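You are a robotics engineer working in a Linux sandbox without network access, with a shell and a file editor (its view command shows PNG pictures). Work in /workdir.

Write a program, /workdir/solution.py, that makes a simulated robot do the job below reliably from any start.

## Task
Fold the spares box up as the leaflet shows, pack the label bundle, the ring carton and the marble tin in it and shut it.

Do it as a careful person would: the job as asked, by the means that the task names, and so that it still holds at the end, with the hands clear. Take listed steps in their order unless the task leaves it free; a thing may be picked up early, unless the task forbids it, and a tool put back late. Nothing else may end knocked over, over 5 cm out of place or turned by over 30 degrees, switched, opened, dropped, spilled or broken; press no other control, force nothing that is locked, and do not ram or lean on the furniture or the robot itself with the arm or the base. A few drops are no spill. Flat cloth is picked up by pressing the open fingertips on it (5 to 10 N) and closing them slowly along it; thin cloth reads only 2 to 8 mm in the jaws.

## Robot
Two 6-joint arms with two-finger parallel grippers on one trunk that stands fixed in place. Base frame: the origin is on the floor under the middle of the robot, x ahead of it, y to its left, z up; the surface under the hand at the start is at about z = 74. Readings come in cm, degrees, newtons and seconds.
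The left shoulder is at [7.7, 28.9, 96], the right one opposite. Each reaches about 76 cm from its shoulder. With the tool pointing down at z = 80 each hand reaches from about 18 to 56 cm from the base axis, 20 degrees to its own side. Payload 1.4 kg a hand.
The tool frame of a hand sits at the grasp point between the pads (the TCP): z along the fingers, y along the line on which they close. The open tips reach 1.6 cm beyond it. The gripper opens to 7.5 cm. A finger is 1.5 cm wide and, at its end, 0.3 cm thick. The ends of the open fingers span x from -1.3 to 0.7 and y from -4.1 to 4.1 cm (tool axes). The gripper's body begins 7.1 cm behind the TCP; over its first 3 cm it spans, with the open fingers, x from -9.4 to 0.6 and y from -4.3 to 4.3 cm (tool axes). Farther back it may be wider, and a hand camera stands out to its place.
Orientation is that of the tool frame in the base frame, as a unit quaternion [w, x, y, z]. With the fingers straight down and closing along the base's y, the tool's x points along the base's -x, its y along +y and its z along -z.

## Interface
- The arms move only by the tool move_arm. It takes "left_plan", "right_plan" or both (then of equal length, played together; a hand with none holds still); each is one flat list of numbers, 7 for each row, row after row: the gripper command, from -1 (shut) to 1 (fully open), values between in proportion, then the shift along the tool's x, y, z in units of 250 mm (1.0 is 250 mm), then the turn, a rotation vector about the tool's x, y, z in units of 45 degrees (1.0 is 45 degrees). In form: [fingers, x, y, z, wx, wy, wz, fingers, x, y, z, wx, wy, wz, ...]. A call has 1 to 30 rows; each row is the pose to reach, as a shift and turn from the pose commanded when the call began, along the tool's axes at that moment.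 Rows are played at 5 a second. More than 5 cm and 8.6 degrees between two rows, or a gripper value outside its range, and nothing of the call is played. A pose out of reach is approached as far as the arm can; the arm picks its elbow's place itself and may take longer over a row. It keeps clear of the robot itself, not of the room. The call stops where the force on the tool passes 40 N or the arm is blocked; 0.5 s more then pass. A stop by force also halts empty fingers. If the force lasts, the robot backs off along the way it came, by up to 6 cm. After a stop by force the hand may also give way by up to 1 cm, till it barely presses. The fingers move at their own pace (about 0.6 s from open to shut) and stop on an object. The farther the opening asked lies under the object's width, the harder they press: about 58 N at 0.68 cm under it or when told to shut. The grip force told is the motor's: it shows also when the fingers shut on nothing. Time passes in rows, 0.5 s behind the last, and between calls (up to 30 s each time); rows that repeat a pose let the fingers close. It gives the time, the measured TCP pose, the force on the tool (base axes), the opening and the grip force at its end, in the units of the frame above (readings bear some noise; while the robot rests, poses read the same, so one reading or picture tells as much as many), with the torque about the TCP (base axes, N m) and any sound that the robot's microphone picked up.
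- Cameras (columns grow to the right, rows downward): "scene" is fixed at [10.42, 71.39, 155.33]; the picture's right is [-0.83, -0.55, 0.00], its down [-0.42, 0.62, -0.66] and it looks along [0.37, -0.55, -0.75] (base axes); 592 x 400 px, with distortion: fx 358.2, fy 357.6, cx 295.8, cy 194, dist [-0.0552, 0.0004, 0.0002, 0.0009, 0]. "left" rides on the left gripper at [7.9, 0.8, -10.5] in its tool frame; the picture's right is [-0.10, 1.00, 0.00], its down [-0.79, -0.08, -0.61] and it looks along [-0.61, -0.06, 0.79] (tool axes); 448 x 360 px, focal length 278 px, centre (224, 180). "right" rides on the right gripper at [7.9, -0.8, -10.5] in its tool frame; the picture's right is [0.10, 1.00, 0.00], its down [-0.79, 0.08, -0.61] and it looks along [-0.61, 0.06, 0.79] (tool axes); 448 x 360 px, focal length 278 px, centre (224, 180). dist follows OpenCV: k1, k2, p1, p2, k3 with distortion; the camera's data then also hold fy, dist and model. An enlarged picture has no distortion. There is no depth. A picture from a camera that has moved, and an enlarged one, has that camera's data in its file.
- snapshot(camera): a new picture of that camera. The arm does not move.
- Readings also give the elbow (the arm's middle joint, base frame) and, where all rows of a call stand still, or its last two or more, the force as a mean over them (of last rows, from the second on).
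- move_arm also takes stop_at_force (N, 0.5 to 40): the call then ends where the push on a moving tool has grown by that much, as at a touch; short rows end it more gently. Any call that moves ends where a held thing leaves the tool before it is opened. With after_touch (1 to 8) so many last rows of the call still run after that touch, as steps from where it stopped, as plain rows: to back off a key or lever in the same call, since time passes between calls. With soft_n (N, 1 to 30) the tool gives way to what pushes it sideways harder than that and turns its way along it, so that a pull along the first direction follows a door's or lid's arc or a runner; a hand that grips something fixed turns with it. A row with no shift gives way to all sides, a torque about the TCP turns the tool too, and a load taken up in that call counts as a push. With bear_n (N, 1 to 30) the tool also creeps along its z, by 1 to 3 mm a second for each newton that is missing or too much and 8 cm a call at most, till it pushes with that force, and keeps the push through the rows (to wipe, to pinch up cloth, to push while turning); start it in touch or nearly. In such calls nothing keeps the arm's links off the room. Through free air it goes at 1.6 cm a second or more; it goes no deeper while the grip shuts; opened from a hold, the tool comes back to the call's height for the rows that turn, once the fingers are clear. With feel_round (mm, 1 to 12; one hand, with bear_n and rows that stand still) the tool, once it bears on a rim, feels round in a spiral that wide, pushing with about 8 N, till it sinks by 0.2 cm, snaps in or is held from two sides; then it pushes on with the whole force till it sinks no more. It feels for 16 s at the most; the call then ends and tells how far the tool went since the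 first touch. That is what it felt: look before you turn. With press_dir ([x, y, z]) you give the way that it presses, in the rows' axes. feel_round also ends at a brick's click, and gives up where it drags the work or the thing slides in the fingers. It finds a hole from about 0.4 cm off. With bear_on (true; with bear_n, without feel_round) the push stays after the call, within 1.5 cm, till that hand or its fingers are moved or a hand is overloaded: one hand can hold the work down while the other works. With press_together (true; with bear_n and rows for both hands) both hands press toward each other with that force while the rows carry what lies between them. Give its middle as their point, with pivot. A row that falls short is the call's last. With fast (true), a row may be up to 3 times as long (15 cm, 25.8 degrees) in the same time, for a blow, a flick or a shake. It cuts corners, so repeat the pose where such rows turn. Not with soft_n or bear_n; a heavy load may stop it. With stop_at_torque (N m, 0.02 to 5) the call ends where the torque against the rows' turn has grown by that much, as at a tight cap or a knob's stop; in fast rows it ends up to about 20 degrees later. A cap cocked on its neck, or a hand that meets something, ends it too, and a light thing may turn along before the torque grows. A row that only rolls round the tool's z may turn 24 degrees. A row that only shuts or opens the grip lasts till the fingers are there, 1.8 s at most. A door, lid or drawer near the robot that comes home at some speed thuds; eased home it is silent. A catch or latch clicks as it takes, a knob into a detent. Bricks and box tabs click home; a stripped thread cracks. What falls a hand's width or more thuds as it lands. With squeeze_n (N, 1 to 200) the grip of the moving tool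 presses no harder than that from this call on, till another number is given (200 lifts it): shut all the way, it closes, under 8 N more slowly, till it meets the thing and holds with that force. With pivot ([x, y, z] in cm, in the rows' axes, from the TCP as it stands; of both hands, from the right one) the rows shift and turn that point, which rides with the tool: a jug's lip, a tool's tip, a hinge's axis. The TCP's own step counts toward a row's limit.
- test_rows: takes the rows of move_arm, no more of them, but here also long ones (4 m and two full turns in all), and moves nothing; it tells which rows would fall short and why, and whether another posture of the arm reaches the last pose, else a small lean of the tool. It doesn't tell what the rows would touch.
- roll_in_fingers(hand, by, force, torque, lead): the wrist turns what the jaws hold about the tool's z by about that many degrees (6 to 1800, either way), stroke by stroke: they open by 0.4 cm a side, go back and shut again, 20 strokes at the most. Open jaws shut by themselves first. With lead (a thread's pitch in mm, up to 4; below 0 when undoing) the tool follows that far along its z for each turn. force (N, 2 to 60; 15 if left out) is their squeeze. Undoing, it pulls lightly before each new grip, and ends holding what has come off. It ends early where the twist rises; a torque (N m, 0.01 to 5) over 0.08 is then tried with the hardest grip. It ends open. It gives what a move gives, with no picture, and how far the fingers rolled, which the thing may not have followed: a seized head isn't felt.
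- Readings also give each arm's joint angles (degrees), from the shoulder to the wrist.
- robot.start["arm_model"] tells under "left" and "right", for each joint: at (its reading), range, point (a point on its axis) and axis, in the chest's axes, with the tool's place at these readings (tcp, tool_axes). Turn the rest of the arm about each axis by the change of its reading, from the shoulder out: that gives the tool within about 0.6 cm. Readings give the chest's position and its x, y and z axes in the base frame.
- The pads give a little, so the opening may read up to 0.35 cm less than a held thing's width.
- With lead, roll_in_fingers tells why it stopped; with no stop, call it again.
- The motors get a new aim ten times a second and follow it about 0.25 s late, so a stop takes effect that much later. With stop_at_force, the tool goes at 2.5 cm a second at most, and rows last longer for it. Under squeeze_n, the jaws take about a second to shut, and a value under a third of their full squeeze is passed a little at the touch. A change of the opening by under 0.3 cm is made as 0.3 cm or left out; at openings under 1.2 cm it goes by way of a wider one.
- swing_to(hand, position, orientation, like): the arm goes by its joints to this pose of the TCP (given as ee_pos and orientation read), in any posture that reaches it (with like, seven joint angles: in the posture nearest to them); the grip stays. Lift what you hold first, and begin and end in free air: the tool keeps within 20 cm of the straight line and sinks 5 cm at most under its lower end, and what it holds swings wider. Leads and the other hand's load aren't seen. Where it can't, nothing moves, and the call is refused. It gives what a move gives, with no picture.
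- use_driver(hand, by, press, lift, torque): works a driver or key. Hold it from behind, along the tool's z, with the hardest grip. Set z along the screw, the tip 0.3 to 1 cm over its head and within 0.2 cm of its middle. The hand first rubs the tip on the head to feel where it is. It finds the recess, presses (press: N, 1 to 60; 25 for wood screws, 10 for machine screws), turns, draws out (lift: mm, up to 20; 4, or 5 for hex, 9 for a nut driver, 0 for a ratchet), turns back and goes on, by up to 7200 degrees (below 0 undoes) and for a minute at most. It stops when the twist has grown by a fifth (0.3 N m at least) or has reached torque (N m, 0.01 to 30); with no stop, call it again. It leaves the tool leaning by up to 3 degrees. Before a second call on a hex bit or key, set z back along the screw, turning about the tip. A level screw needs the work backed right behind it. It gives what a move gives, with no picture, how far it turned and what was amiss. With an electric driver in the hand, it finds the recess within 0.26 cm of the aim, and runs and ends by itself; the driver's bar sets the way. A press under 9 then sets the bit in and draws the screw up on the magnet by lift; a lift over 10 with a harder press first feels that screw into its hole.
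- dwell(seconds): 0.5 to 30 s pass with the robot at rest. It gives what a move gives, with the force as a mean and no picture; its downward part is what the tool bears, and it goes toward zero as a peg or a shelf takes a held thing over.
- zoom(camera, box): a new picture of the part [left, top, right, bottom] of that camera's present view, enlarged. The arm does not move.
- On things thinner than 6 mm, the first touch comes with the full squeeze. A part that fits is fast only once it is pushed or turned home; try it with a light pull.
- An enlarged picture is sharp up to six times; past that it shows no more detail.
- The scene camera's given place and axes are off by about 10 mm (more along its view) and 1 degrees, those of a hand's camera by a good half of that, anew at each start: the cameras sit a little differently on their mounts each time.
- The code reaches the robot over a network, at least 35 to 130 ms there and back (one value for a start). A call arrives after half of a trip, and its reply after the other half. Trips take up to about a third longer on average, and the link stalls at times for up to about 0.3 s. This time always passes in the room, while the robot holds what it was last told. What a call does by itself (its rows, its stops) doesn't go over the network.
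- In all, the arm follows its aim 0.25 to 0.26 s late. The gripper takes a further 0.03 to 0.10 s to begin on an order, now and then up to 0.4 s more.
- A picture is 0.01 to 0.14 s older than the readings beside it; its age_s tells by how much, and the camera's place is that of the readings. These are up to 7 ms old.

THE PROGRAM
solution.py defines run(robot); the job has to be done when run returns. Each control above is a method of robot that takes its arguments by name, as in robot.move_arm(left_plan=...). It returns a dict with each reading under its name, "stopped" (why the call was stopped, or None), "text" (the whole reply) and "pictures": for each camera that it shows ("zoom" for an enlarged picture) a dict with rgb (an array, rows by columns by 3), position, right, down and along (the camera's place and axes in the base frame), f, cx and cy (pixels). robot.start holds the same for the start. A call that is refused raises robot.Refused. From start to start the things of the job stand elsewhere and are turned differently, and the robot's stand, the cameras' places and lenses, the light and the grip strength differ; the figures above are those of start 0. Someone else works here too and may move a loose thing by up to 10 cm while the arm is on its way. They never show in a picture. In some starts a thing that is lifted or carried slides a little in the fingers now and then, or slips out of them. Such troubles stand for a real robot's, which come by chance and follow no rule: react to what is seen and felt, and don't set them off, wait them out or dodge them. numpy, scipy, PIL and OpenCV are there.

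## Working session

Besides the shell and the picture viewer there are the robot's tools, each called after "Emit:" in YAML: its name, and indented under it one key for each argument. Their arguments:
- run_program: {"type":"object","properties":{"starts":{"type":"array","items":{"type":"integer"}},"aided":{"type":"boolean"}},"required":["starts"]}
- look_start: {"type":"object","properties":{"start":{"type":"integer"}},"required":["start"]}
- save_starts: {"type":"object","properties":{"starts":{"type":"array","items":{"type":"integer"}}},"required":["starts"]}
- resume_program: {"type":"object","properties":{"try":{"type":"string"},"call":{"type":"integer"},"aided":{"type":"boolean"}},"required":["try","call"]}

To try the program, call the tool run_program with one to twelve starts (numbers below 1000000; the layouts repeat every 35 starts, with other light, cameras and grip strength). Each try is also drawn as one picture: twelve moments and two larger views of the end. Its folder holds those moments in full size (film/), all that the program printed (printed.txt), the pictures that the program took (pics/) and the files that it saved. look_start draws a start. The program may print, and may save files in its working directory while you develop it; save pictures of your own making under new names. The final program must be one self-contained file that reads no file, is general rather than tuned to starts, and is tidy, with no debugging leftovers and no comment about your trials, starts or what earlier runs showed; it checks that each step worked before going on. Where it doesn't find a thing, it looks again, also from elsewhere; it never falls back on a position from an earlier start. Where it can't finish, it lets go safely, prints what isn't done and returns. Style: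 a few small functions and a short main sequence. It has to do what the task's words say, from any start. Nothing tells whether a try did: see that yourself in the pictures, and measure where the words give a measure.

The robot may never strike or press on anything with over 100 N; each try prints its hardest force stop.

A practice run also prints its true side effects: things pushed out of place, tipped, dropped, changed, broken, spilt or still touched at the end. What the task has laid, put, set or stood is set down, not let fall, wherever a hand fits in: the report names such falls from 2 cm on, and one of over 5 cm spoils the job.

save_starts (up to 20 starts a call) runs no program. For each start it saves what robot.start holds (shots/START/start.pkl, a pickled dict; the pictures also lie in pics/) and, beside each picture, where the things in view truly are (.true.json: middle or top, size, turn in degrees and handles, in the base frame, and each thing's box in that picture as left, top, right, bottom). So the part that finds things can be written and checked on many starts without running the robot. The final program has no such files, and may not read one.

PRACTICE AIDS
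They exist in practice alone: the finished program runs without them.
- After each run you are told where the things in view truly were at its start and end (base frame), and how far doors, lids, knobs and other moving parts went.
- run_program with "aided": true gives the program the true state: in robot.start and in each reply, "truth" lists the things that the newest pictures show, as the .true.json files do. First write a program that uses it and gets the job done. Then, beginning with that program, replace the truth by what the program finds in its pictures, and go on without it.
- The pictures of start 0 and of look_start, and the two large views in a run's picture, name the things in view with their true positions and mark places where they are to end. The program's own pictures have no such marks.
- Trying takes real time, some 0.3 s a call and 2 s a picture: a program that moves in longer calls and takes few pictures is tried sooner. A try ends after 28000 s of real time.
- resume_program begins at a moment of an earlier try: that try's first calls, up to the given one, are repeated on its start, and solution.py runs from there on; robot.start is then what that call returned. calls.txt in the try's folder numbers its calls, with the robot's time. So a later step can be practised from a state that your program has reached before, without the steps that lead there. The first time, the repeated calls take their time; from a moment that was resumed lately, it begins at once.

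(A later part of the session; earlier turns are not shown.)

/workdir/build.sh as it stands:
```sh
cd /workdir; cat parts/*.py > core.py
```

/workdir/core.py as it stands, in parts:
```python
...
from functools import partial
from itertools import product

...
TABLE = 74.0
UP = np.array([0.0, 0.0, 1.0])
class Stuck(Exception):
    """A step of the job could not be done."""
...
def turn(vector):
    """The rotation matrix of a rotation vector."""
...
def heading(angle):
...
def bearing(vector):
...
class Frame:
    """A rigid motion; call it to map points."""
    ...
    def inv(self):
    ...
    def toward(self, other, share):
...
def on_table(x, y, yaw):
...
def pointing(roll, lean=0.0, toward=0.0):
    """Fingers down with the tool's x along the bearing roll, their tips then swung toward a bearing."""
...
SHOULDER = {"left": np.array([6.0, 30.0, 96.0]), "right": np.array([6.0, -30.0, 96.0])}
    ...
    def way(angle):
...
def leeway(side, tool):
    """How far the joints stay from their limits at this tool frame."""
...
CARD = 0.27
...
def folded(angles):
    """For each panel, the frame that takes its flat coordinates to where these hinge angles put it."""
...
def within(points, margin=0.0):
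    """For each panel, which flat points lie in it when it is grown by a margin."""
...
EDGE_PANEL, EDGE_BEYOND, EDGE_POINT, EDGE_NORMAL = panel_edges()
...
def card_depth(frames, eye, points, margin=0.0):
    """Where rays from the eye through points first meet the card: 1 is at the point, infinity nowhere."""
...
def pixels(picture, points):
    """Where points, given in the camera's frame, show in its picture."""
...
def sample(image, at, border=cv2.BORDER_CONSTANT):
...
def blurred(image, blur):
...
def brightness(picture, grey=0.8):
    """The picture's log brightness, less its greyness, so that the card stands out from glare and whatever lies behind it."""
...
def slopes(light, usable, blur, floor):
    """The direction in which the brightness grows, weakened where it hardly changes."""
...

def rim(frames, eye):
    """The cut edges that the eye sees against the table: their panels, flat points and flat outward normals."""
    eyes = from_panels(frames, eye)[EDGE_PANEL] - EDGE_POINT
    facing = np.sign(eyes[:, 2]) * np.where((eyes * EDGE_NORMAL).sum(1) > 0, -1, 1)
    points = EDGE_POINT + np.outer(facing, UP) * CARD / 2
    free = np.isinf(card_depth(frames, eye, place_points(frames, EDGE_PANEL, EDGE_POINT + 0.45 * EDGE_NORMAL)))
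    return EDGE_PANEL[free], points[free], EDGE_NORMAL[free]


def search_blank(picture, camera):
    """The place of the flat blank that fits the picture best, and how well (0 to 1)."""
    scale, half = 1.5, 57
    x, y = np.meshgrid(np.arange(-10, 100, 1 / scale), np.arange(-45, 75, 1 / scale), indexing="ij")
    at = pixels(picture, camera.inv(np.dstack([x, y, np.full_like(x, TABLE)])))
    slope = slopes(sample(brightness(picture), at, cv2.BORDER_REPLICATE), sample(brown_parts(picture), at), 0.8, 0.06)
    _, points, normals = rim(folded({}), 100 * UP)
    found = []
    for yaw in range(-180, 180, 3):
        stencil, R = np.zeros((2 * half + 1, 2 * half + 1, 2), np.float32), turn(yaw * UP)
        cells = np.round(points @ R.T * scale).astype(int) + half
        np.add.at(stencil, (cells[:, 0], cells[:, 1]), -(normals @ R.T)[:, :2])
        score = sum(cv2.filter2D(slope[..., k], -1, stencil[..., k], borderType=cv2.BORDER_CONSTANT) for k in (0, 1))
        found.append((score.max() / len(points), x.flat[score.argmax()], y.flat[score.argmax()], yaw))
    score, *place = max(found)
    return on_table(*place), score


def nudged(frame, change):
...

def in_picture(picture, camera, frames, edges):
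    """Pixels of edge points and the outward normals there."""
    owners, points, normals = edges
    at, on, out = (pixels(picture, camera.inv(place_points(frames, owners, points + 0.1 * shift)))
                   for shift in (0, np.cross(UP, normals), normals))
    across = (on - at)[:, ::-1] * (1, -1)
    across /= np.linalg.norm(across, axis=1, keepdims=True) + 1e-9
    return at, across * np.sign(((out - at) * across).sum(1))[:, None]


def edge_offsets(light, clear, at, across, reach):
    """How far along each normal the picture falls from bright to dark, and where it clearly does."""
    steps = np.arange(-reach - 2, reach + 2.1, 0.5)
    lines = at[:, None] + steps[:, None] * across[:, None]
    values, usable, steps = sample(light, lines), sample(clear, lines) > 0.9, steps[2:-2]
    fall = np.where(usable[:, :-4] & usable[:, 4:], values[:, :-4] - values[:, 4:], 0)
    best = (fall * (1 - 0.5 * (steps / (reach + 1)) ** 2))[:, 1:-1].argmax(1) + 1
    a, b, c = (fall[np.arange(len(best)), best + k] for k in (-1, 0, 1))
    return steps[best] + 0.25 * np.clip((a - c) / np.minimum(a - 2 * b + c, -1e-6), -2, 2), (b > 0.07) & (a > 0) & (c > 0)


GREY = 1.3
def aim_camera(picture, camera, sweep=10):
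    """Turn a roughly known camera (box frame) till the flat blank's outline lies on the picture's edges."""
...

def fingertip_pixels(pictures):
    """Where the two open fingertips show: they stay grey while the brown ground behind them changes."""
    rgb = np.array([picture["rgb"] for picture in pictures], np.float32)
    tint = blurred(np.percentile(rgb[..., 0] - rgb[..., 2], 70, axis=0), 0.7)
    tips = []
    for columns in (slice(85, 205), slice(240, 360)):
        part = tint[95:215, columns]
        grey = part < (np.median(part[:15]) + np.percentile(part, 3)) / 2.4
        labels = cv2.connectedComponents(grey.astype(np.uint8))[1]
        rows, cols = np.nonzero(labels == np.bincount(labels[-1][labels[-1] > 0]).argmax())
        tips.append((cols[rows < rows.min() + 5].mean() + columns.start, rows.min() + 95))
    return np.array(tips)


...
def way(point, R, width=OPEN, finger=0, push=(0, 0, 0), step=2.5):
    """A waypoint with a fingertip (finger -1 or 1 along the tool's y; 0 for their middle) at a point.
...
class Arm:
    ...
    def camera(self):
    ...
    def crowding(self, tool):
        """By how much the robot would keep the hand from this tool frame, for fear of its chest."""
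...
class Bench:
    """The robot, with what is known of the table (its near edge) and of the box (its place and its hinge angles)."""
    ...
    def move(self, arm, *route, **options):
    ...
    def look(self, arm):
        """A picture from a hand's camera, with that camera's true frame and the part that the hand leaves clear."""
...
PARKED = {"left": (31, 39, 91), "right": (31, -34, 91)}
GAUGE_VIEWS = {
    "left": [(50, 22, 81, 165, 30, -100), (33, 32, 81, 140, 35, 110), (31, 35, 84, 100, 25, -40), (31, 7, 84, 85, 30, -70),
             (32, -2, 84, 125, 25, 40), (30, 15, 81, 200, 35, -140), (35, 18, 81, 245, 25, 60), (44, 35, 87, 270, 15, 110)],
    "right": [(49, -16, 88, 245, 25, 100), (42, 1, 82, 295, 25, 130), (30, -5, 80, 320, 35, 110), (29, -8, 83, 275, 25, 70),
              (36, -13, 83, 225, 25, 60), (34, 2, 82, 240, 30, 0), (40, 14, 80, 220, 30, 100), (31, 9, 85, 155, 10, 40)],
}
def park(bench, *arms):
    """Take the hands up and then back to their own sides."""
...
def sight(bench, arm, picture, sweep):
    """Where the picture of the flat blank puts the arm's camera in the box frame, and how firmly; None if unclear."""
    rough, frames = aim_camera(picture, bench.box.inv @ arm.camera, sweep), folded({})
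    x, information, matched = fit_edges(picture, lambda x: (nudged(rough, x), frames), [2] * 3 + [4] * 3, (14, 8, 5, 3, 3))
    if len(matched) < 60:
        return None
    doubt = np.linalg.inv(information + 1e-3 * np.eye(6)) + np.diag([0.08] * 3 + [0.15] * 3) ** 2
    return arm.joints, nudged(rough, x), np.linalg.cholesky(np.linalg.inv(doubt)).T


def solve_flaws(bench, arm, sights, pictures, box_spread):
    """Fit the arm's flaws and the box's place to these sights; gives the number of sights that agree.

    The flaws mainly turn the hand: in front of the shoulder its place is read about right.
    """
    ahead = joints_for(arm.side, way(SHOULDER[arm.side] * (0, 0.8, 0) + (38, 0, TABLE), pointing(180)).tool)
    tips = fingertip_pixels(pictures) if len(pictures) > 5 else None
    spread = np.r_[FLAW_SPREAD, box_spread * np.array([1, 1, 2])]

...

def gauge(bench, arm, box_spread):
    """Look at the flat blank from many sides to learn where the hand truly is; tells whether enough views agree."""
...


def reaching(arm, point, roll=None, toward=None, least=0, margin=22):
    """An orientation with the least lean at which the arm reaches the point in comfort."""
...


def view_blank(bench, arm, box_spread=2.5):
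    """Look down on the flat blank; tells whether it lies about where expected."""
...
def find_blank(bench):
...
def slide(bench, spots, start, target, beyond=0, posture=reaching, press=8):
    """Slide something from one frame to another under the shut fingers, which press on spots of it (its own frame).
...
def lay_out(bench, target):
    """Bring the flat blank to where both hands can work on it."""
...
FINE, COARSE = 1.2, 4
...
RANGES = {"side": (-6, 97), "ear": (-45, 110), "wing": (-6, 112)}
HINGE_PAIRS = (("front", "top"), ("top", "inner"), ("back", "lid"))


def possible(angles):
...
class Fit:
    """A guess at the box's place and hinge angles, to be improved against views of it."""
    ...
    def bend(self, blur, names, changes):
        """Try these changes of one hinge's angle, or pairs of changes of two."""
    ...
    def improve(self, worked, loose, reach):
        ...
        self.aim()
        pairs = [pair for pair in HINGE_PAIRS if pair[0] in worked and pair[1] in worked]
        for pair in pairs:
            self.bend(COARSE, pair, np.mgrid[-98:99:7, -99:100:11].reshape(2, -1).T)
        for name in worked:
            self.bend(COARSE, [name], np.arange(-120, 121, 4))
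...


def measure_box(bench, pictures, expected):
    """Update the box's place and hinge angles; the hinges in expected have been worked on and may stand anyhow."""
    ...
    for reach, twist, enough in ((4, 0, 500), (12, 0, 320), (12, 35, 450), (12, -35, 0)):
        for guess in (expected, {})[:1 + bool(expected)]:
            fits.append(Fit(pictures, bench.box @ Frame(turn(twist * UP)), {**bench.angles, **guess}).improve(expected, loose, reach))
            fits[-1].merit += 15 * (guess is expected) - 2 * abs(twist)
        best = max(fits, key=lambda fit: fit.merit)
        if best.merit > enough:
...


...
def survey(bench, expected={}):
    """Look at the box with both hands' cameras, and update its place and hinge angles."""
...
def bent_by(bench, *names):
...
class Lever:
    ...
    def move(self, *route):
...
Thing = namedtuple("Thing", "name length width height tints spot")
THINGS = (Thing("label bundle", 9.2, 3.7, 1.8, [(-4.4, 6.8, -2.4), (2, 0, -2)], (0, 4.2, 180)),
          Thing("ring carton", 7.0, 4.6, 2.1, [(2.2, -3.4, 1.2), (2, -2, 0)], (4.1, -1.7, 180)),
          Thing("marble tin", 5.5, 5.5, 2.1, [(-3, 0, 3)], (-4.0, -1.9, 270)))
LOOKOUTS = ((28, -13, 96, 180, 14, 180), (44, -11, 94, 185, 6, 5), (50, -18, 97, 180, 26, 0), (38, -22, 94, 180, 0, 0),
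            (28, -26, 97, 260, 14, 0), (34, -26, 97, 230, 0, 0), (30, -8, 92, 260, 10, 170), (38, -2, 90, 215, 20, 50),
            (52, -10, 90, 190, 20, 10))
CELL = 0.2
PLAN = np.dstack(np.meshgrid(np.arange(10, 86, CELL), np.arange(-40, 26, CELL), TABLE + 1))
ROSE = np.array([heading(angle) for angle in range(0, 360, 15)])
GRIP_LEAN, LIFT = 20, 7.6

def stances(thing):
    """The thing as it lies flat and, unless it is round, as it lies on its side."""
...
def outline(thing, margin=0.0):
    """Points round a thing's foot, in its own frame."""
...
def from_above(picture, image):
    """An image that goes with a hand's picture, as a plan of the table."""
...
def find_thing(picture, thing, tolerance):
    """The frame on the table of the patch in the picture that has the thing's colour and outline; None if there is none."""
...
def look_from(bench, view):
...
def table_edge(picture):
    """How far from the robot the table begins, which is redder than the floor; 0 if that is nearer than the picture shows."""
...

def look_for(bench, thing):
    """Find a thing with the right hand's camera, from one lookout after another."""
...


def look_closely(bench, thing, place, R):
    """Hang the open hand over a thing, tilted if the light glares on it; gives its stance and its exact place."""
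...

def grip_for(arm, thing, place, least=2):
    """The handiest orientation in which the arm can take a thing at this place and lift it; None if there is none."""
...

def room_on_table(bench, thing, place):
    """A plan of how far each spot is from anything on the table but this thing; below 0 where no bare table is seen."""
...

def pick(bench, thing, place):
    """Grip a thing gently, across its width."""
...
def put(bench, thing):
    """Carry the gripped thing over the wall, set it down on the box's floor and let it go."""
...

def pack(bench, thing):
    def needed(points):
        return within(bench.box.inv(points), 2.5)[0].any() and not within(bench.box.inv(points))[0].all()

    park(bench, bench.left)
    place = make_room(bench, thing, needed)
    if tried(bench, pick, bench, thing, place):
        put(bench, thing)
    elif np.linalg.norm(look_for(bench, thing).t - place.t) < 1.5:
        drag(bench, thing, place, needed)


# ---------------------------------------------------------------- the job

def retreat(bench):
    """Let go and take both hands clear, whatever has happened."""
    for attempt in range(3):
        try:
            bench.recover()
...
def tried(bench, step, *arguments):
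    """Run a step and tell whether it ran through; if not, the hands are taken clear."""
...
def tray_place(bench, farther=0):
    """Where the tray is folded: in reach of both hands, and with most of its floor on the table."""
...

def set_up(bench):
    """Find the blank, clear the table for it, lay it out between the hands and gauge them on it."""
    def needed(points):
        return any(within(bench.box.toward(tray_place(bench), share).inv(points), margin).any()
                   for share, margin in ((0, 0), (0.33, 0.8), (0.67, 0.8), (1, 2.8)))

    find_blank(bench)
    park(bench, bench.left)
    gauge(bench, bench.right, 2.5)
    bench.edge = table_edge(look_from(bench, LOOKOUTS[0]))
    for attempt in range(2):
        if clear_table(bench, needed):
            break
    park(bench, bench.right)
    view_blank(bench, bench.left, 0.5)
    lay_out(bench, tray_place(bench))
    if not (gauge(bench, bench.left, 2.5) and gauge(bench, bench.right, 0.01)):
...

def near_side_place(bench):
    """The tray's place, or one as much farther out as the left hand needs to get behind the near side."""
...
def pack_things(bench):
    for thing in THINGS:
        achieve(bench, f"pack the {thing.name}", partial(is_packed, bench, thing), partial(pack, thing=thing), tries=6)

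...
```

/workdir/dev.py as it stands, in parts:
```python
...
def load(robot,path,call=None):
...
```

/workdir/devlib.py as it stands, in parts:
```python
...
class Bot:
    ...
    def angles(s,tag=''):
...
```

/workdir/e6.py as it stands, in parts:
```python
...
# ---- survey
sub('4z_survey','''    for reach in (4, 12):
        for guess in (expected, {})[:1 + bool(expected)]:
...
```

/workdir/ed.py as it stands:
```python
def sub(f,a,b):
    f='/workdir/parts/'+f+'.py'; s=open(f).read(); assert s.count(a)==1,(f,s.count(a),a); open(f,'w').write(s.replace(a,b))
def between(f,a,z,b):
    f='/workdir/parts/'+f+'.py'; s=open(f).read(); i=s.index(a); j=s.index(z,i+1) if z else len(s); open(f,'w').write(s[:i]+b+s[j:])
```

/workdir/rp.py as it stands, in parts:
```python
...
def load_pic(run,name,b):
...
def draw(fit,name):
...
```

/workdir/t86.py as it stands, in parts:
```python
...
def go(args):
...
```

```bash
cd /workdir; cat > /tmp/e.py <<'X'
from ed import *
sub('1_geo','from itertools import product','from itertools import combinations, islice, product')
between('2_vis','def rim(frames, eye):','def search_blank','''def rim(eye):
    """The flat blank's cut edges that the eye sees against the table: points on them and their outward normals."""
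    facing = np.where(((eye - EDGE_POINT) * EDGE_NORMAL).sum(1) > 0, -1, 1)
    free = np.isinf(card_depth(folded({}), eye, EDGE_POINT + 0.45 * EDGE_NORMAL))
    return (EDGE_POINT + np.outer(facing, UP) * CARD / 2)[free], EDGE_NORMAL[free]


''')
sub('2_vis','_, points, normals = rim(folded({}), 100 * UP)','points, normals = rim(100 * UP)')
between('2_vis','def in_picture(','def edge_offsets','''def in_picture(picture, camera, points, normals):
    """Pixels of edge points and the outward normals there."""
    at, on, out = (pixels(picture, camera.inv(points + 0.1 * shift)) for shift in (0, np.cross(UP, normals), normals))
    across = (on - at)[:, ::-1] * (1, -1)
    across /= np.linalg.norm(across, axis=1, keepdims=True) + 1e-9
    return at, across * np.sign(((out - at) * across).sum(1))[:, None]


''')
between('2_vis','GREY = 1.3','def fingertip_pixels','''def aim_camera(picture, camera, sweep):
    """Turn a roughly known camera (box frame) till the flat blank's outline lies on the picture's edges."""
    slope = slopes(brightness(picture, 1.3), picture["clear"], 3, 0.02)[..., ::-1].copy()
    points, normals = (part[::2] for part in rim(camera.t))
    swings = [(i, j) for i in range(-sweep, sweep + 1) for j in range(-sweep, sweep + 1)]
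    found = []
    for twist in range(-8, 9, 2):
        R = camera.R @ turn([(i, j, twist) for i, j in swings])
        across = in_picture(picture, Frame(camera.R @ turn(twist * UP), camera.t), points, normals)[1]
        score = -(sample(slope, pixels(picture, (points - camera.t) @ R)) * across).sum((1, 2))
        found.append((score.max(), R[score.argmax()]))
    return Frame(max(found, key=lambda item: item[0])[1], camera.t)


def fit_camera(picture, rough):
    """Fit an aimed camera to the flat blank's edges; gives it and its information matrix, or None if too few of them match."""
    light, x, prior = brightness(picture), np.zeros(6), np.diag(1 / np.square([2, 2, 2, 4, 4, 4]))
    for reach in (14, 8, 5, 3, 3):
        points, normals = rim(nudged(rough, x).t)
        at, across = in_picture(picture, nudged(rough, x), points, normals)
        offset, clear = edge_offsets(light, picture["clear"], at, across, reach)

        def miss(x):
            return (((pixels(picture, nudged(rough, x).inv(points)) - at) * across).sum(1) - offset)[clear]

        error, change = miss(x), np.zeros(6)
        slope = np.array([(miss(x + 0.01 * step) - error) / 0.01 for step in np.eye(6)]).T
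        for _ in range(5):
            weight = 0.25 / (1 + ((error + slope @ change) / (reach / 3)) ** 2) ** 2
            information = (slope.T * weight) @ slope
            change = -np.linalg.solve(information + prior, (slope.T * weight) @ error + prior @ x)
        x = x + change
    enough = np.sum(abs(miss(x)) < 1.5) >= max(60, 0.62 * np.sum(sample(picture["clear"], at[None]) > 0.9))
    return (nudged(rough, x), information) if enough else None


''')
between('4_cal','    rough, frames = aim_camera(','def solve_flaws','''    fit = fit_camera(picture, aim_camera(picture, bench.box.inv @ arm.camera, sweep))
    if fit is None:
        return None
    doubt = np.linalg.inv(fit[1] + 1e-3 * np.eye(6)) + np.diag([0.08] * 3 + [0.15] * 3) ** 2
    return arm.joints, fit[0], np.linalg.cholesky(np.linalg.inv(doubt)).T


''')
between('4_cal','def gauge(bench','def reaching','''def gauge_views(bench, arm, offset):
    """The arm's views of the blank, shifted along with the blank as far as the arm can follow it."""
    shift = bench.box(0, -10, 0) - GAUGED_SPOT + offset
    for *place, roll, lean, toward in GAUGE_VIEWS[arm.side]:
        views = [way(place + share * shift, pointing(roll, lean, toward)) for share in np.linspace(1, 0, 6)]
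        yield next((view for view in views if leeway(arm.side, view.tool) > 10 and not arm.crowding(view.tool)), views[-1])


def gauge(bench, arm, box_spread):
    """Look at the flat blank from many sides to learn where the hand truly is; again from elsewhere if few views agree."""
    before = arm.flaws, bench.box
    for offset in ((0, 0, 0), (2, 2, 3), (-2, 3, 1)):
        sights, pictures, agreeing = [], [], 0
        for view in gauge_views(bench, arm, offset):
            bench.move(arm, view)
            pictures.append(bench.look(arm))
            seen = sight(bench, arm, pictures[-1], 10 if len(sights) < 3 else 5)
            if seen:
                sights.append(seen)
                agreeing = solve_flaws(bench, arm, sights, pictures, box_spread)
        park(bench, arm)
        if agreeing >= 5:
            return
        arm.flaws, bench.box = before
    raise Stuck(f"the {arm.side} hand's camera doesn't make out the blank")


''')
sub('4_cal','GAUGE_VIEWS = {','GAUGED_SPOT = (37.7, 4.6, TABLE)\nGAUGE_VIEWS = {')

between('7_pack','THINGS = (','LOOKOUTS','''THINGS = (Thing("label bundle", 9.2, 3.7, 1.8, ((-4.4, 6.8, -2.4), (2, 0, -2)), (0, 4.2, 180)),
          Thing("ring carton", 7.0, 4.6, 2.1, ((2.2, -3.4, 1.2), (2, -2, 0)), (4.1, -1.7, 180)),
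          Thing("marble tin", 5.5, 5.5, 2.1, ((-3, 0, 3),), (-4.0, -1.9, 270)))
''')
sub('7_pack','GRIP_LEAN, LIFT = 20, 7.6','''SHIFTS = np.array([(x, y, 0) for x in np.arange(-27, 15, 1.5) for y in np.arange(-18, 15, 1.5) if np.hypot(x, y) > 2.9])
SHARES = (0.2, 0.4, 0.6, 0.8, 1)
GRIP_LEAN, LIFT = 20, 7.6''')
between('7_pack','def look_for(bench','def look_closely','''def look_for(bench, things):
    """The places of those of the things that the right hand's camera finds, from one lookout after another."""
    places = {}
    for stance, view in product((0, -1), LOOKOUTS):
        picture = look_from(bench, view)
        found = {thing: find_thing(picture, stances(thing)[stance], 0.7) for thing in things if thing not in places}
        places.update({thing: place for thing, place in found.items() if place})
        if len(places) == len(things):
            break
    return places


''')
between('7_pack','def room_on_table','def pick(','''def room_on_table(bench, places):
    """A plan of how far each spot is from anything on the table but these things; below 0 where no bare table is seen."""
    bare = np.any([np.all(abs(place.inv(PLAN)[..., :2]) < (thing.length / 2 + 1.5, thing.width / 2 + 1.5), -1)
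                   for thing, place in places.items()], 0)
    for view in LOOKOUTS[:4]:
        picture = look_from(bench, view)
        light, seen = from_above(picture, np.log(blurred(picture["rgb"], 1.5) + 8)), from_above(picture, picture["clear"]) > 0.9
        odd = light - np.median(light[seen & (abs(PLAN[..., 1] + 14) < 8)], axis=0)
        bare |= seen & (abs(odd @ np.transpose([(6, -6, 0), (0, 6, -6), (-2, 0, 3.5)])).max(-1) < 1)
    bare = np.uint8(blurred(bare, 2) > 0.65)
    return (cv2.distanceTransform(bare, cv2.DIST_L2, 3) - cv2.distanceTransform(1 - bare, cv2.DIST_L2, 3)) * CELL


def lies_well(bench, thing, place, needed, margin=0.0):
    """Whether the thing is off the spots that the box needs, and can be gripped."""
    return not needed(place(outline(thing, margin))) and grip_for(bench.right, thing, place, 12 + 4 * margin) is not None


def gap(places, one, other, shift=np.zeros(3)):
    """How far two things lie apart when the first one is shifted."""
    near, far = (places[thing](outline(thing)) @ ROSE.T for thing in (one, other))
    return (shift @ ROSE.T + near.min(0) - far.max(0)).max(-1)


def choices(bench, thing, place, needed, room, may_stay):
    """No shift, and the shifts after which a thing lies well; with their costs, for a long way or one close to other things."""
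    shifts = SHIFTS[np.all((place.t + SHIFTS)[:, :2] > np.minimum(place.t[:2], (max(32, bench.edge + 5), -17)) - 0.1, 1)]
    gaps = [sample(room, (place(outline(thing)) + share * shifts[:, None] - PLAN[0, 0]) / CELL).min(1) for share in SHARES]
    costs = 6 + np.linalg.norm(shifts, axis=1) + 6 * np.maximum(3 - gaps[-1], 0) + 10 * np.maximum(1.5 - np.min(gaps, 0), 0)
    good = list(islice((k for k in np.argsort(costs) if lies_well(bench, thing, Frame(t=shifts[k]) @ place, needed, 0.8)), 110))
    return np.vstack([np.zeros(3), shifts[good]]), np.r_[0 if may_stay else 200, costs[good]]


def plan_drags(bench, places, needed, misplaced):
    """Shifts, the nearest thing's first, after which all lie well and apart; the misplaced ones have to move."""
    room, things = room_on_table(bench, places), sorted(places, key=lambda thing: places[thing].t[0])
    options = [choices(bench, thing, places[thing], needed, room, thing not in misplaced) for thing in things]
    grid = np.ix_(*[range(len(costs)) for _, costs in options])
    shifts = {thing: own[axis] for thing, (own, _), axis in zip(things, options, grid)}
    total = sum(costs[axis] for (_, costs), axis in zip(options, grid))
    for one, other in combinations(things, 2):
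        apart = partial(gap, places, one, other)
        passing = np.min([np.minimum(apart(share * shifts[one]), apart(shifts[one] - share * shifts[other])) for share in SHARES], 0)
        total = total + 8 * np.maximum(3.5 - apart(shifts[one] - shifts[other]), 0) + 12 * np.maximum(1.2 - passing, 0)
    best = np.unravel_index(total.argmin(), total.shape)
    return [(thing, own[k]) for thing, (own, _), k in zip(things, options, best) if k]


def drag(bench, thing, place, shift):
    """Draw a thing along under the shut fingers, whose backs are turned away from a standing front wall."""
    def posture(arm, point):
        return turn((0, np.interp(point[0], (22, 29), (20, 0)), 0)) @ reaching(arm, point, 120 if beside_wall else 275, margin=12)

    target = place.t + shift
    beside_wall = bent_by(bench, "front") > 45 and max(place.t[1], target[1]) > bench.box.t[1] - 17
    thing, place = look_closely(bench, thing, place, posture(bench.right, place.t + 2 * UP))
    spot = place.R.T @ heading(bearing(place.t - SHOULDER["right"])) * 0.9 + thing.height * UP
    slide(bench, {bench.right: spot}, place, Frame(place.R, target), posture=posture, press=5)


def rearrange(bench, places, needed, awkward=None):
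    """Make the next drag toward all things lying well, with room for the fingers; tells whether there was one to make."""
    misplaced = [thing for thing, place in places.items() if thing is awkward or not lies_well(bench, thing, place, needed)]
    if misplaced or any(gap(places, *pair) < 2 for pair in combinations(places, 2)):
        for thing, shift in plan_drags(bench, places, needed, misplaced)[:1]:
            tried(bench, drag, bench, thing, places[thing], shift)
            return True
    return False


def clear_table(bench):
    """Draw the three things to where they can be gripped, out of the way of the blank and of its path to the tray's place."""
    def needed(points):
        return any(within(bench.box.toward(tray_place(bench), share).inv(points), margin).any()
                   for share, margin in ((0, 0), (0.33, 0.8), (0.67, 0.8), (1, 2.8)))

    for attempt in range(8):
        if not rearrange(bench, look_for(bench, THINGS), needed):
            break
    park(bench, bench.right)


''')
between('7_pack','def pack(bench',None,'''def pack(bench, thing):
    """Put a thing into the box or, if it can't be taken where it lies, make room for that."""
    def needed(points):
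        return within(bench.box.inv(points), 2.5)[0].any()

    park(bench, bench.left)
    place = look_for(bench, [thing]).get(thing)
    if place is None:
        raise Stuck(f"the {thing.name} wasn't found")
    inside = within(bench.box.inv(place.t))[0].all()
    if (inside or lies_well(bench, thing, place, needed)) and tried(bench, pick, bench, thing, place):
        put(bench, thing)
    elif not inside:
        places = look_for(bench, THINGS[THINGS.index(thing):])
        rearrange(bench, places, needed, thing if thing in places and np.linalg.norm(places[thing].t - place.t) < 1.5 else None)


''')
between('8_job','def set_up','def near_side_place','''def set_up(bench):
    """Find the blank, clear the table for it, lay it out between the hands and gauge them on it."""
    find_blank(bench)
    park(bench, bench.left)
    gauge(bench, bench.right, 2.5)
    bench.edge = table_edge(look_from(bench, LOOKOUTS[0]))
    clear_table(bench)
    view_blank(bench, bench.left, 0.5)
    lay_out(bench, tray_place(bench))
    gauge(bench, bench.left, 2.5)
    gauge(bench, bench.right, 0.01)
    clear_table(bench)
    survey(bench)


''')
sub('8_job','partial(pack, thing=thing), tries=6)','partial(pack, thing=thing), tries=8)')
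X
PYTHONPATH=. python3 /tmp/e.py; sh build.sh; python3 - <<'X'
from core import *
print(within(np.array([1.,2,0]))[0].shape, within(np.array([1.,2,0]))[0], within(np.array([11.,2,0]))[0])
for s in GAUGE_VIEWS: print([round(leeway(s,way(np.array(v[:3]),pointing(*v[3:])).tool)) for v in GAUGE_VIEWS[s]])
X
```

```text
(15,) [ True  True  True  True  True  True  True  True  True  True  True  True
  True  True  True] [False False False False False False False False False False False False
 False False False]
[14, 29, 24, 42, 18, 26, 24, 21]
[12, 17, 17, 40, 52, 56, 15, 36]
```

```bash
cd /workdir; f=$(grep -l "survey.*front=17" runs/1[2-4]*/log.txt); echo $f; grep -h -A4 "crease_wa" $f | grep -v "let_go\|come_in\|^--" | cut -c1-120 | head -20; echo; for f in runs/13[0-9]*/log.txt; do grep -h -B0 "crease_wa" $f | sed 's/.*w[0-9]\.[0-9] //;s/\[.*\]//' | tr '\n' '|' | grep . ; done
```

```text
runs/128_start7/log.txt
243 crease_wa r -2.3,-12.5,1.5 e-0.3,-0.3,-1.0 F-1,-9,2 w0.2 iw=11 wt=100 fw=2
wait 
245 crease_wa r -1.9,-10.1,6.2 e0.1,0.5,-0.8 F-0,-1,-6 w0.2 iw=-1 wt=39 fw=60 lfe=83 ls=81 rfe=79
246 crease_wa r -2.4,-12.6,5.2 e-0.4,-0.1,-0.2 F1,4,-2 w7.5 [38.3,14.6 -1] iw=1 wt=48 fw=28 lfe=81
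250 survey m754 38.1,14.6,-0.3 front=28(+14) top=48(-26)
258 crease_wa r -2.5,-11.4,3.8 e-0.5,0.9,1.3 F-2,-5,11 w0.2 iw=7 fw=-0 wt=106
wait 
260 crease_wa r -2.2,-10.9,7.7 e-0.2,-0.2,0.7 F-1,-2,-1 w0.2 iw=0 wt=62 fw=40
261 crease_wa r -2.3,-12.7,5.1 e-0.3,-0.2,-0.3 F1,2,-1 w7.5 iw=2 wt=60 fw=17
265 survey m955 38.3,14.5,-0.3 front=17(-3) top=60(+7)
273 crease_wa r -2.1,-11.7,2.8 e-0.1,0.5,0.3 F-0,-5,8 w0.2 iw=6 wt=107 fw=-0
wait 
275 crease_wa r -1.8,-10.7,7.1 e0.2,-0.1,0.1 F-1,-4,-2 w0.2 iw=-1 wt=55 fw=46
276 crease_wa r -2.1,-12.6,5.2 e-0.1,-0.1,-0.2 F2,3,-1 w7.5 iw=1 wt=62 fw=17
280 survey m949 38.3,14.5,-0.3 front=17(-2) top=62(+4)
288 crease_wa r -2.1,-11.8,3.0 e-0.1,0.4,0.4 F-0,-7,8 w0.2 iw=5 wt=107 fw=-0
wait 
290 crease_wa r -1.8,-10.8,7.2 e0.2,-0.1,0.2 F1,-2,-2 w0.2 [38.4,14.5 -2] iw=-1 wt=55 fw=46
291 crease_wa r -2.3,-12.6,5.3 e-0.3,-0.1,-0.1 F0,3,-1 w7.5 [38.4,14.4 -2] iw=1 wt=62 fw=17
295 survey m1042 38.3,14.1,-0.3 front=17(+3) top=62(-1)

iw=9 wt=93 fw=12|--| iw=-0 wt=35 fw=64| wt=45 fw=30|
iw=10 wt=103 fw=-0|--| iw=-1 wt=44 fw=56| iw=0 wt=53 fw=25|
iw=8 wt=104 fw=-0|--|iw=-1 wt=48 fw=52 ls=81 lfe=80|iw=1 wt=57 fw=23 lfe=78|
iw=10 wt=101 fw=-0|--|iw=-2 wt=40 fw=59 ls=81 lfe=82| iw=0 wt=51 fw=27 lfe=80|
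 iw=10 wt=103 fw=1|--|iw=-2 wt=39 fw=61 lfe=82 ls=79|iw=0 wt=50 fw=28 lfe=80|
```

```bash
cd /workdir; python3 - <<'X'
from ed import *
sub('7_pack','inside = within(bench.box.inv(place.t))[0].all()','inside = within(bench.box.inv([place.t]))[0].all()')
X
sh build.sh; cat > t91.py <<'X'
import sys; sys.path.insert(0,'tmp')
import t86,core as c,types,pickle,numpy as np,json,cv2
np.set_printoptions(precision=1,suppress=True,linewidth=200)
run='141_start49'; r=t86.go((run,'core')); b=c.Bench(types.SimpleNamespace(start=t86.st0)); b.right.flaws=r[5]; b.left.flaws=r[6]
from rp import load_pic,draw
b.box=c.on_table(38.3,14.3,0); b.angles={('side',-1):80,('side',1):82,('ear',-1,-1):81,('ear',1,-1):87,('ear',-1,1):91,('ear',1,1):90}
for n in (274,291,308,324,341,357):
    f=c.measure_box(b,[load_pic(run,f'{n}_left',b),load_pic(run,f'{n+1}_right',b)],dict(front=28,top=56)); print(n,round(f.merit),b.box.t,[b.angles.get(k,0) for k in ('front','top','inner')])
    if n==274: draw(f,'my/a.png')
X
python3 t91.py
```

```text
274 800 [37.9 14.5 74. ] [np.int64(49), np.int64(12), 0]
291 901 [38.1 14.3 74. ] [np.int64(10), np.int64(60), 0]
308 991 [38.1 14.5 74. ] [np.int64(18), np.int64(61), 0]
324 1025 [38.1 14.2 74. ] [np.int64(14), np.int64(67), 0]
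341 1035 [38.1 14.5 74. ] [np.int64(14), np.int64(67), 0]
357 996 [38.1 14.3 74. ] [np.int64(14), np.int64(67), 0]
```

```bash
cd /workdir; cat >> t91.py <<'X'
b.box=c.on_table(38.3,14.3,0); b.angles={('side',-1):80,('side',1):82,('ear',-1,-1):81,('ear',1,-1):87,('ear',-1,1):91,('ear',1,1):90}
P=[load_pic(run,'274_left',b),load_pic(run,'275_right',b)]; ex=dict(front=28,top=56); loose=[*b.angles,*ex]
f=c.Fit(P,b.box,{**b.angles,**ex}).improve({},loose,4); print(f.merit,f.angles,f.box.t); draw(f,'my/b.png')
cv2.imwrite('my/a.png',np.vstack([cv2.imread('my/a.png'),cv2.imread('my/b.png')]))
X
sed -i 's/for n in (274,291,308,324,341,357)/for n in (274,)/' t91.py; python3 t91.py; ls -la tmp/*.pkl; ls t*.py | tail -30 | tr '\n' ' '; grep -l surv4 t*.py
```

```text
274 800 [37.9 14.5 74. ] [np.int64(49), np.int64(12), 0]
894.8458681556361 {('side', -1): np.int64(80), ('side', 1): np.int64(83), ('ear', -1, -1): np.int64(82), ('ear', 1, -1): np.int64(87), ('ear', -1, 1): np.int64(91), ('ear', 1, 1): np.int64(90), 'front': np.int64(24), 'top': np.int64(55)} [37.9 14.5 74. ]
-rw-r--r-- 1 agent agent    2669483 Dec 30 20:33 tmp/cal.pkl
-rw-r--r-- 1 agent agent     716834 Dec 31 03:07 tmp/ck_bent.pkl
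-rw-r--r-- 1 agent agent     716834 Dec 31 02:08 tmp/ck_cal.pkl
-rw-r--r-- 1 agent agent     716827 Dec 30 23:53 tmp/ck_creased.pkl
-rw-r--r-- 1 agent agent     716911 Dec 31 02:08 tmp/ck_ears.pkl
-rw-r--r-- 1 agent agent     716911 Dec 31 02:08 tmp/ck_front.pkl
-rw-r--r-- 1 agent agent     716851 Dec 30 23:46 tmp/ck_hook.pkl
-rw-r--r-- 1 agent agent     716834 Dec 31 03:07 tmp/ck_lifted.pkl
-rw-r--r-- 1 agent agent     716841 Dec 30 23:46 tmp/ck_loose.pkl
-rw-r--r-- 1 agent agent     716871 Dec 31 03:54 tmp/ck_panels.pkl
-rw-r--r-- 1 agent agent     716937 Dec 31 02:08 tmp/ck_raised.pkl
-rw-r--r-- 1 agent agent     716911 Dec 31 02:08 tmp/ck_shifted.pkl
-rw-r--r-- 1 agent agent     716855 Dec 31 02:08 tmp/ck_sides.pkl
-rw-r--r-- 1 agent agent     716944 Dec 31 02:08 tmp/ck_wings.pkl
-rw-r--r-- 1 agent agent  164142264 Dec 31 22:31 tmp/ears.pkl
-rw-r--r-- 1 agent agent     107898 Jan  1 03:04 tmp/layouts.pkl
-rw-r--r-- 1 agent agent   18888907 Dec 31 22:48 tmp/look1.pkl
-rw-r--r-- 1 agent agent   44056536 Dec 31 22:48 tmp/look1c.pkl
-rw-r--r-- 1 agent agent          5 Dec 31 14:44 tmp/pics.pkl
-rw-r--r-- 1 agent agent      28865 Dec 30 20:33 tmp/rec.pkl
-rw-r--r-- 1 agent agent     152586 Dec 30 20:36 tmp/res.pkl
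-rw-r--r-- 1 agent agent  257247358 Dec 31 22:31 tmp/surv4.pkl
-rw-r--r-- 1 agent agent 1024888328 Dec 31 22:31 tmp/surveys2.pkl
t60.py t61.py t62.py t63.py t64.py t7.py t70.py t71.py t72.py t73.py t74.py t75.py t76.py t77.py t78.py t79.py t8.py t80.py t81.py t82.py t83.py t84.py t85.py t86.py t87.py t88.py t89.py t9.py t90.py t91.py t73.py
```

View /workdir/my/a.png

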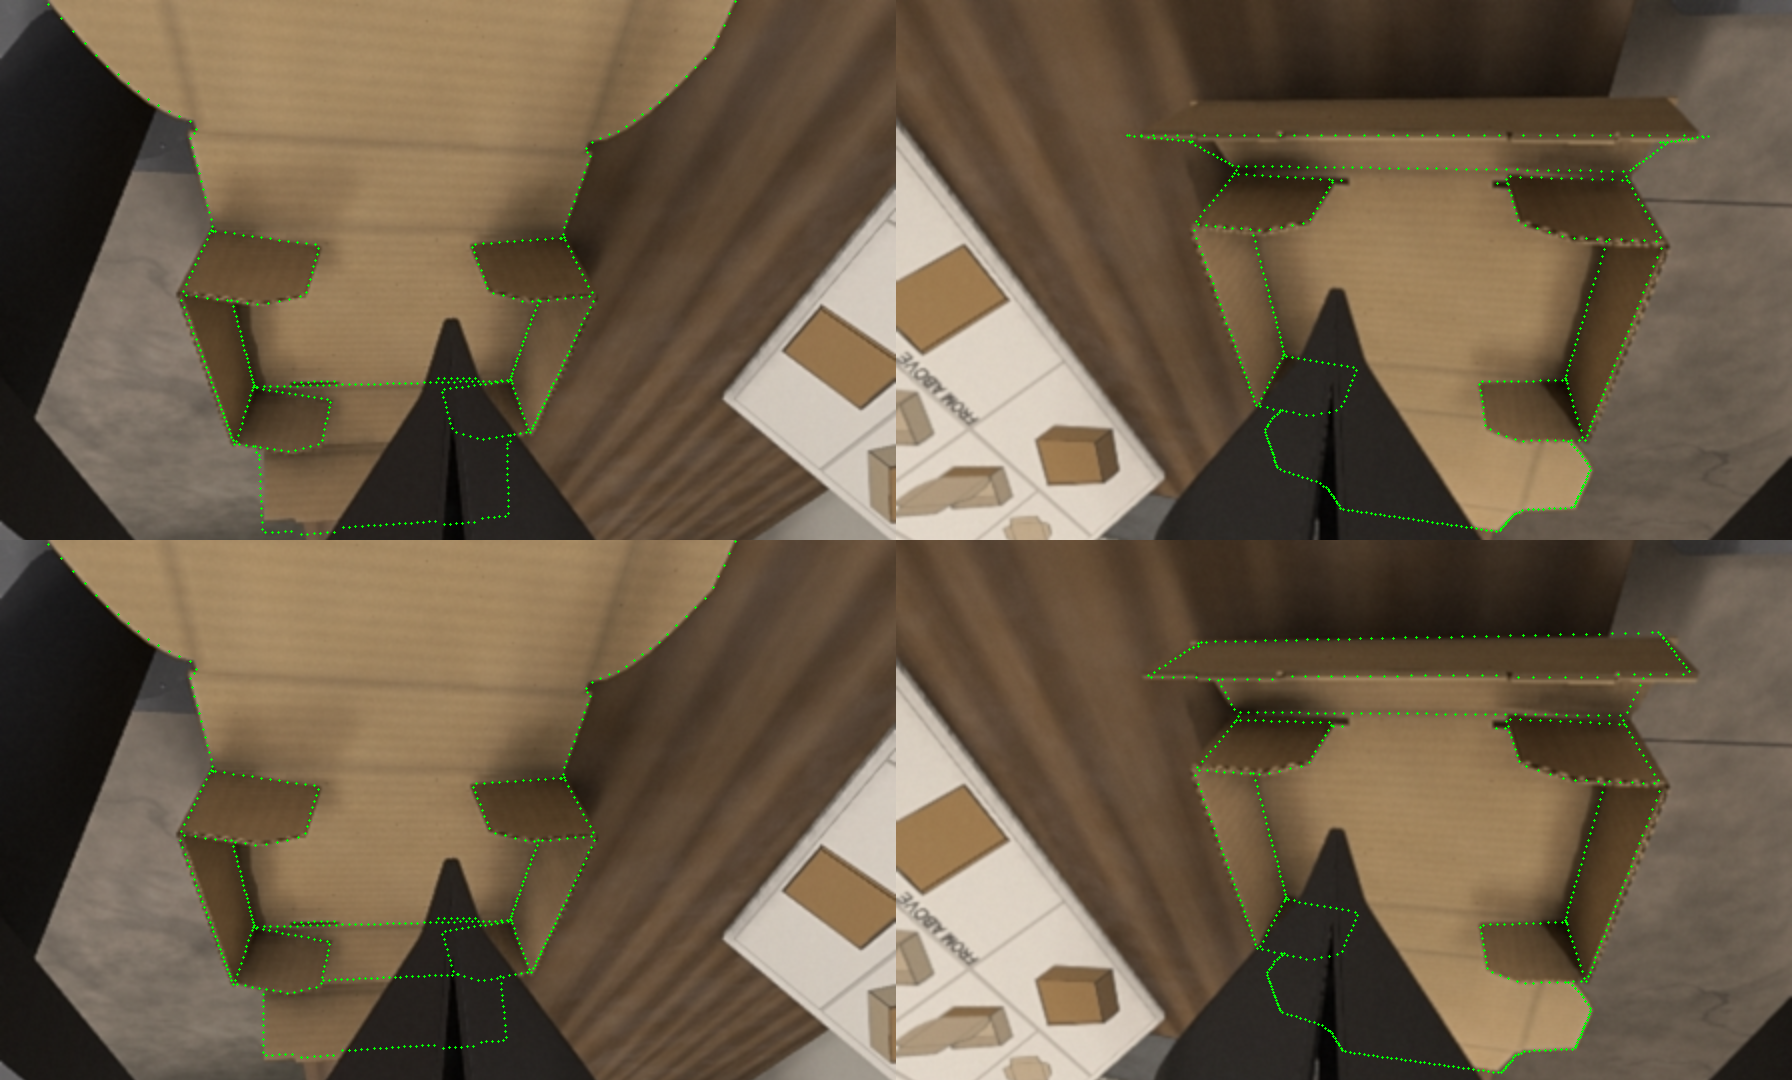

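```bash
cd /workdir; cat t73.py; python3 - <<'X'
from ed import *
between('4z_survey','        for guess in (expected, {})[:1','        best = max(fits','''        for guess, worked in ((expected, ()), (expected, expected), ({}, expected))[:3 if expected else 1]:
            fits.append(Fit(pictures, bench.box @ Frame(turn(twist * UP)), {**bench.angles, **guess}).improve(worked, loose, reach))
            fits[-1].merit += 15 * (guess is expected) - 2 * abs(twist)
''')
sub('4z_survey','''        pairs = [pair for pair in HINGE_PAIRS if pair[0] in worked and pair[1] in worked]
        for pair in pairs:
            self.bend(COARSE, pair, np.mgrid[-98:99:7, -99:100:11].reshape(2, -1).T)
''','''        for pair in pairs_among(worked):
            self.bend(COARSE, pair, np.mgrid[-98:99:7, -99:100:11].reshape(2, -1).T)
''')
sub('4z_survey','''            for pair in pairs:
''','''            for pair in pairs_among(loose):
''')
sub('4z_survey','''HINGE_PAIRS = (("front", "top"), ("top", "inner"), ("back", "lid"))

''','''

def pairs_among(names):
    """The pairs of hinges that can make up for each other in a picture."""
    return [pair for pair in (("front", "top"), ("top", "inner"), ("back", "lid")) if set(pair) <= set(names)]

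''')
X
sh build.sh
```

```text
import pickle,numpy as np
S=pickle.load(open('tmp/surveys2.pkl','rb'))
E=[o for o in S if len(o['expected'])==1 and list(o['expected'])[0][0]=='ear' and o['true'][1].get(('side',-1),0)>60 and o['fit'][1].get(('side',-1),0)>60 and list(o['expected'])[0]!=('ear',-1,1)]
print(len(E)); pickle.dump(E,open('tmp/ears.pkl','wb'))
pickle.dump(S[::4],open('tmp/surv4.pkl','wb'))
```

```bash
cd /workdir; grep -l "surveys2" t*.py; cat t72.py | head -30
```

```text
t72.py
t73.py
import pickle,glob,numpy as np
from core import *
out=[]
for f in sorted(glob.glob('runs/12[1-9]_start*/pics.pkl')+glob.glob('runs/13[0-9]_start*/pics.pkl')):
    P=[p for p in pickle.load(open(f,'rb')) if 'fit' in p and 'true' in p]
    for a,b in zip(P[::2],P[1::2]):
        if a['cam']=='left' and b['cam']=='right':
            out.append(dict(run=f[5:-9],n=b['n'],pics=[a['pic'],b['pic']],prior=(a['box'],a['angles']),true=a['true'],fit=a['fit'],expected=a['expected'],locked=a.get('locked',())))
print(len(out))
for o in out:
    for p in o['pics']: p['clear']=np.uint8(p['clear'])
pickle.dump(out,open('tmp/surveys2.pkl','wb'))
from collections import Counter
print(Counter(tuple(o['expected'])[-1:] for o in out))
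```

```bash
cd /workdir; cat > t92.py <<'X'
import sys; sys.path.insert(0,'tmp')
import pickle,types,numpy as np,core,core_141,time
from multiprocessing import Pool
S=pickle.load(open('tmp/surveys2.pkl','rb'))
S=[o for k,o in enumerate(S) if o['expected'] and (k%4==0 or 'front' in o['expected'] or 'back' in o['expected'])]
def go(k):
    o=S[k]; r=[]
    for p in o['pics']: p['clear']=np.float32(p['clear'])
    for c in (core_141,core):
        b=types.SimpleNamespace(box=o['prior'][0],angles=dict(o['prior'][1]),locked=o['locked'])
        try: f=c.measure_box(b,o['pics'],o['expected'])
        except c.Stuck: r.append((0,{},99)); continue
        t=o['true'][1]; E={n:b.angles.get(n,0)-t.get(n,0) for n in o['expected'] if not(n[0]=='ear' and t.get(n,0)<0)}
        if 'inner' in E: E['top']+=E.pop('inner')
        r.append((f.merit,E,max(map(abs,E.values()))))
    return r
R=Pool(2).map(go,range(len(S)))
print(len(S),[[sum(r[i][2]>t for r in R) for t in (6,10,15,30)] for i in (0,1)])
for o,r in zip(S,R):
    if abs(r[0][2]-r[1][2])>5: print(o['run'],o['n'],{k:round(o['true'][1].get(k,0)) for k in o['expected']},*[(round(m),{k:round(v) for k,v in E.items() if abs(v)>4}) for m,E,_ in r])
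X
time OMP_NUM_THREADS=1 timeout 570 python3 t92.py
```

```text
real	9m30.036s
user	0m0.482s
sys	0m1.730s
```

```bash
cd /workdir; pkill -f t92.py; free -g | head -2; python3 - <<'X'
import pickle
S=pickle.load(open('tmp/surveys2.pkl','rb'))
T=[o for k,o in enumerate(S) if o['expected'] and (k%9==0 or ('front' in o['expected'] and (k%2==0 or o['true'][1].get('front',0)<60)) or ('back' in o['expected'] and k%2==0))]
print(len(S),len(T)); pickle.dump(T,open('tmp/surv5.pkl','wb'))
X
sed -i "s#^S=pickle.load(open('tmp/surveys2.pkl','rb'))#S=pickle.load(open('tmp/surv5.pkl','rb'))#; /^S=\[o for k,o/d" t92.py; cp core.py tmp/core_142.py; sed -i 's/import pickle,types,numpy as np,core,core_141,time/import pickle,types,numpy as np,core_142 as core,core_141,time,cv2; cv2.setNumThreads(1)/' t92.py; (OMP_NUM_THREADS=1 OPENBLAS_NUM_THREADS=1 nohup python3 t92.py > tmp/t92.out 2>&1 &)
```

```text
               total        used        free      shared  buff/cache   available
Mem:               3           0           3           0           0           3
793 160
```

```bash
cd /workdir; cat > t93.py <<'X'
"""the drag planner on the known layouts, with a drawn room plan and exact drags"""
import core,pickle,types,time,sys; from core import *
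np.set_printoptions(precision=1,suppress=True,linewidth=200)
L=pickle.load(open('tmp/layouts.pkl','rb')); st=pickle.load(open('shots/0/start.pkl','rb')); rng=np.random.default_rng(1)
tiles=[]
for n in sorted(L):
    T=L[n]
    if not all(t.name in T for t in THINGS): continue
    b=Bench(types.SimpleNamespace(start=st)); b.box=on_table(*T['spares box']['centre'][:2],T['spares box']['yaw'])
    g=T['big gear']['centre'] if 'big gear' in T else (lambda s:(s[0]-9.5,s[1]-8))(min((T[k]['centre'] for k in T if 'spindle' in k),default=(40,-34)))
    b.edge=g[0]-10.4; P={t:on_table(*T[t.name]['centre'][:2],T[t.name]['yaw']) for t in THINGS}; P0=dict(P)
    bare=(PLAN[...,0]>b.edge)&~within(b.box.inv(PLAN.reshape(-1,3))).any(0).reshape(PLAN.shape[:2])
    for dx,dy,r in ((0,0,4.5),(9.5,8,2.5),(18,8,2.5),(11,-1,2.5),(25,-2,4)): bare&=np.hypot(PLAN[...,0]-g[0]-dx,PLAN[...,1]-g[1]-dy)>r
    bare=np.uint8(bare); room=(cv2.distanceTransform(bare,cv2.DIST_L2,3)-cv2.distanceTransform(1-bare,cv2.DIST_L2,3))*CELL
    core.room_on_table=lambda b,p:room; core.look_for=lambda b,t:dict(P); core.park=lambda *a:0; moves=[]; need=[]
    def drag(b,t,p,s):
        s=s*(1+rng.uniform(-.3,1.2)/np.linalg.norm(s))+rng.normal(0,.3,3)*(1,1,0)
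        moves.append((t,p.t,p.t+s,min(gap(P,t,o,k*s) for o in THINGS if o!=t for k in SHARES))); P[t]=Frame(t=s)@p
    core.drag=drag; t0=time.time(); clear_table(b)
    print(n,'%.0fs'%(time.time()-t0),*[f"{t.name[0]}{z[:2]-a[:2]}g{g:.1f}" for t,a,z,g in moves],'| gap %.1f'%min(gap(P,*p) for p in combinations(P,2)),'room %.1f'%min(sample(room,(P[t](outline(t))-PLAN[0,0])[None]/CELL).min() for t in P),'' if all(grip_for(b.right,t,P[t],12) is not None for t in P) else 'UNGRIPPABLE',flush=True)
X
OMP_NUM_THREADS=1 python3 t93.py
```

```text
0 3s l[-3.2  0.1]g8.1 | gap 8.1 room 3.1 
1 2s r[-9.  -3.2]g7.5 | gap 3.4 room 2.7 
2 2s l[-13.9  -1.5]g2.5 | gap 2.5 room 1.5 
3 2s r[-10.7  -6.2]g1.4 | gap 3.4 room 4.8 
4 0s | gap 2.9 room 3.6 
5 2s l[ 1.4 -4.6]g3.5 | gap 3.5 room 2.3 
6 0s | gap 4.7 room 4.2 
7 2s m[3.7 0.4]g9.0 | gap 4.5 room 6.6 
8 7s m[-0.6 -5.7]g11.4 l[-2.9 -5.3]g5.8 r[-6.2  1.9]g3.6 | gap 3.6 room 3.4 
9 5s r[-5.5  0.1]g5.9 m[-7.2 -0. ]g3.2 l[-4.9 -3.2]g5.1 | gap 3.2 room 2.7 
10 5s m[4.2 0.1]g15.2 l[ 9.5 -9.4]g5.6 r[ -0.  -13.4]g2.8 | gap 2.8 room 4.2 
11 2s m[ 0.1 -9. ]g4.4 | gap 4.4 room 2.0 
12 0s | gap 5.7 room 3.1 
13 0s | gap 5.5 room 2.3 
14 2s l[-3.3  0.1]g4.4 | gap 4.4 room 3.8 
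15 1s l[-4.1  0.4]g6.8 | gap 6.8 room 3.3 
16 4s r[ 0.2 -3.3]g9.0 l[-6.  -1.9]g3.7 | gap 3.7 room 3.2 
17 1s l[ 0.1 -3.6]g3.8 | gap 5.5 room 3.8 
18 4s l[-10.1  -4.6]g5.4 r[-10.5  -5.8]g5.8 | gap 5.4 room 2.8 
19 3s r[-7.3  0.3]g3.6 | gap 4.5 room 3.1 
20 1s m[  1.6 -11.6]g7.0 | gap 7.0 room 1.7 
21 3s m[ 3.6 -1.7]g0.7 l[ 3.3 -0.3]g0.7 | gap 0.9 room 2.1 
22 3s m[-0.  -4.8]g6.4 l[ 2.  -6.8]g3.0 | gap 3.0 room 2.0 
23 9s m[ -6.  -17.1]g6.5 r[-11.6 -11.9]g1.1 l[-14.   -3.4]g7.3 | gap 1.1 room 1.6 
24 2s m[ 3.  -0.1]g6.2 r[ 0.1 -3.9]g3.4 | gap 3.4 room 2.6 
26 0s | gap 3.1 room 3.1 
27 1s m[-0.3 -5.6]g6.4 | gap 6.4 room 1.2 
28 0s | gap 4.3 room 2.3 
29 4s r[ 0.4 -3.4]g4.5 l[-4.  -0.1]g2.5 | gap 2.5 room 2.4 
33 7s m[-3.3 -1.2]g8.8 l[  7.6 -19. ]g1.7 r[ -3.3 -10.6]g1.3 | gap 1.3 room 2.6 
```

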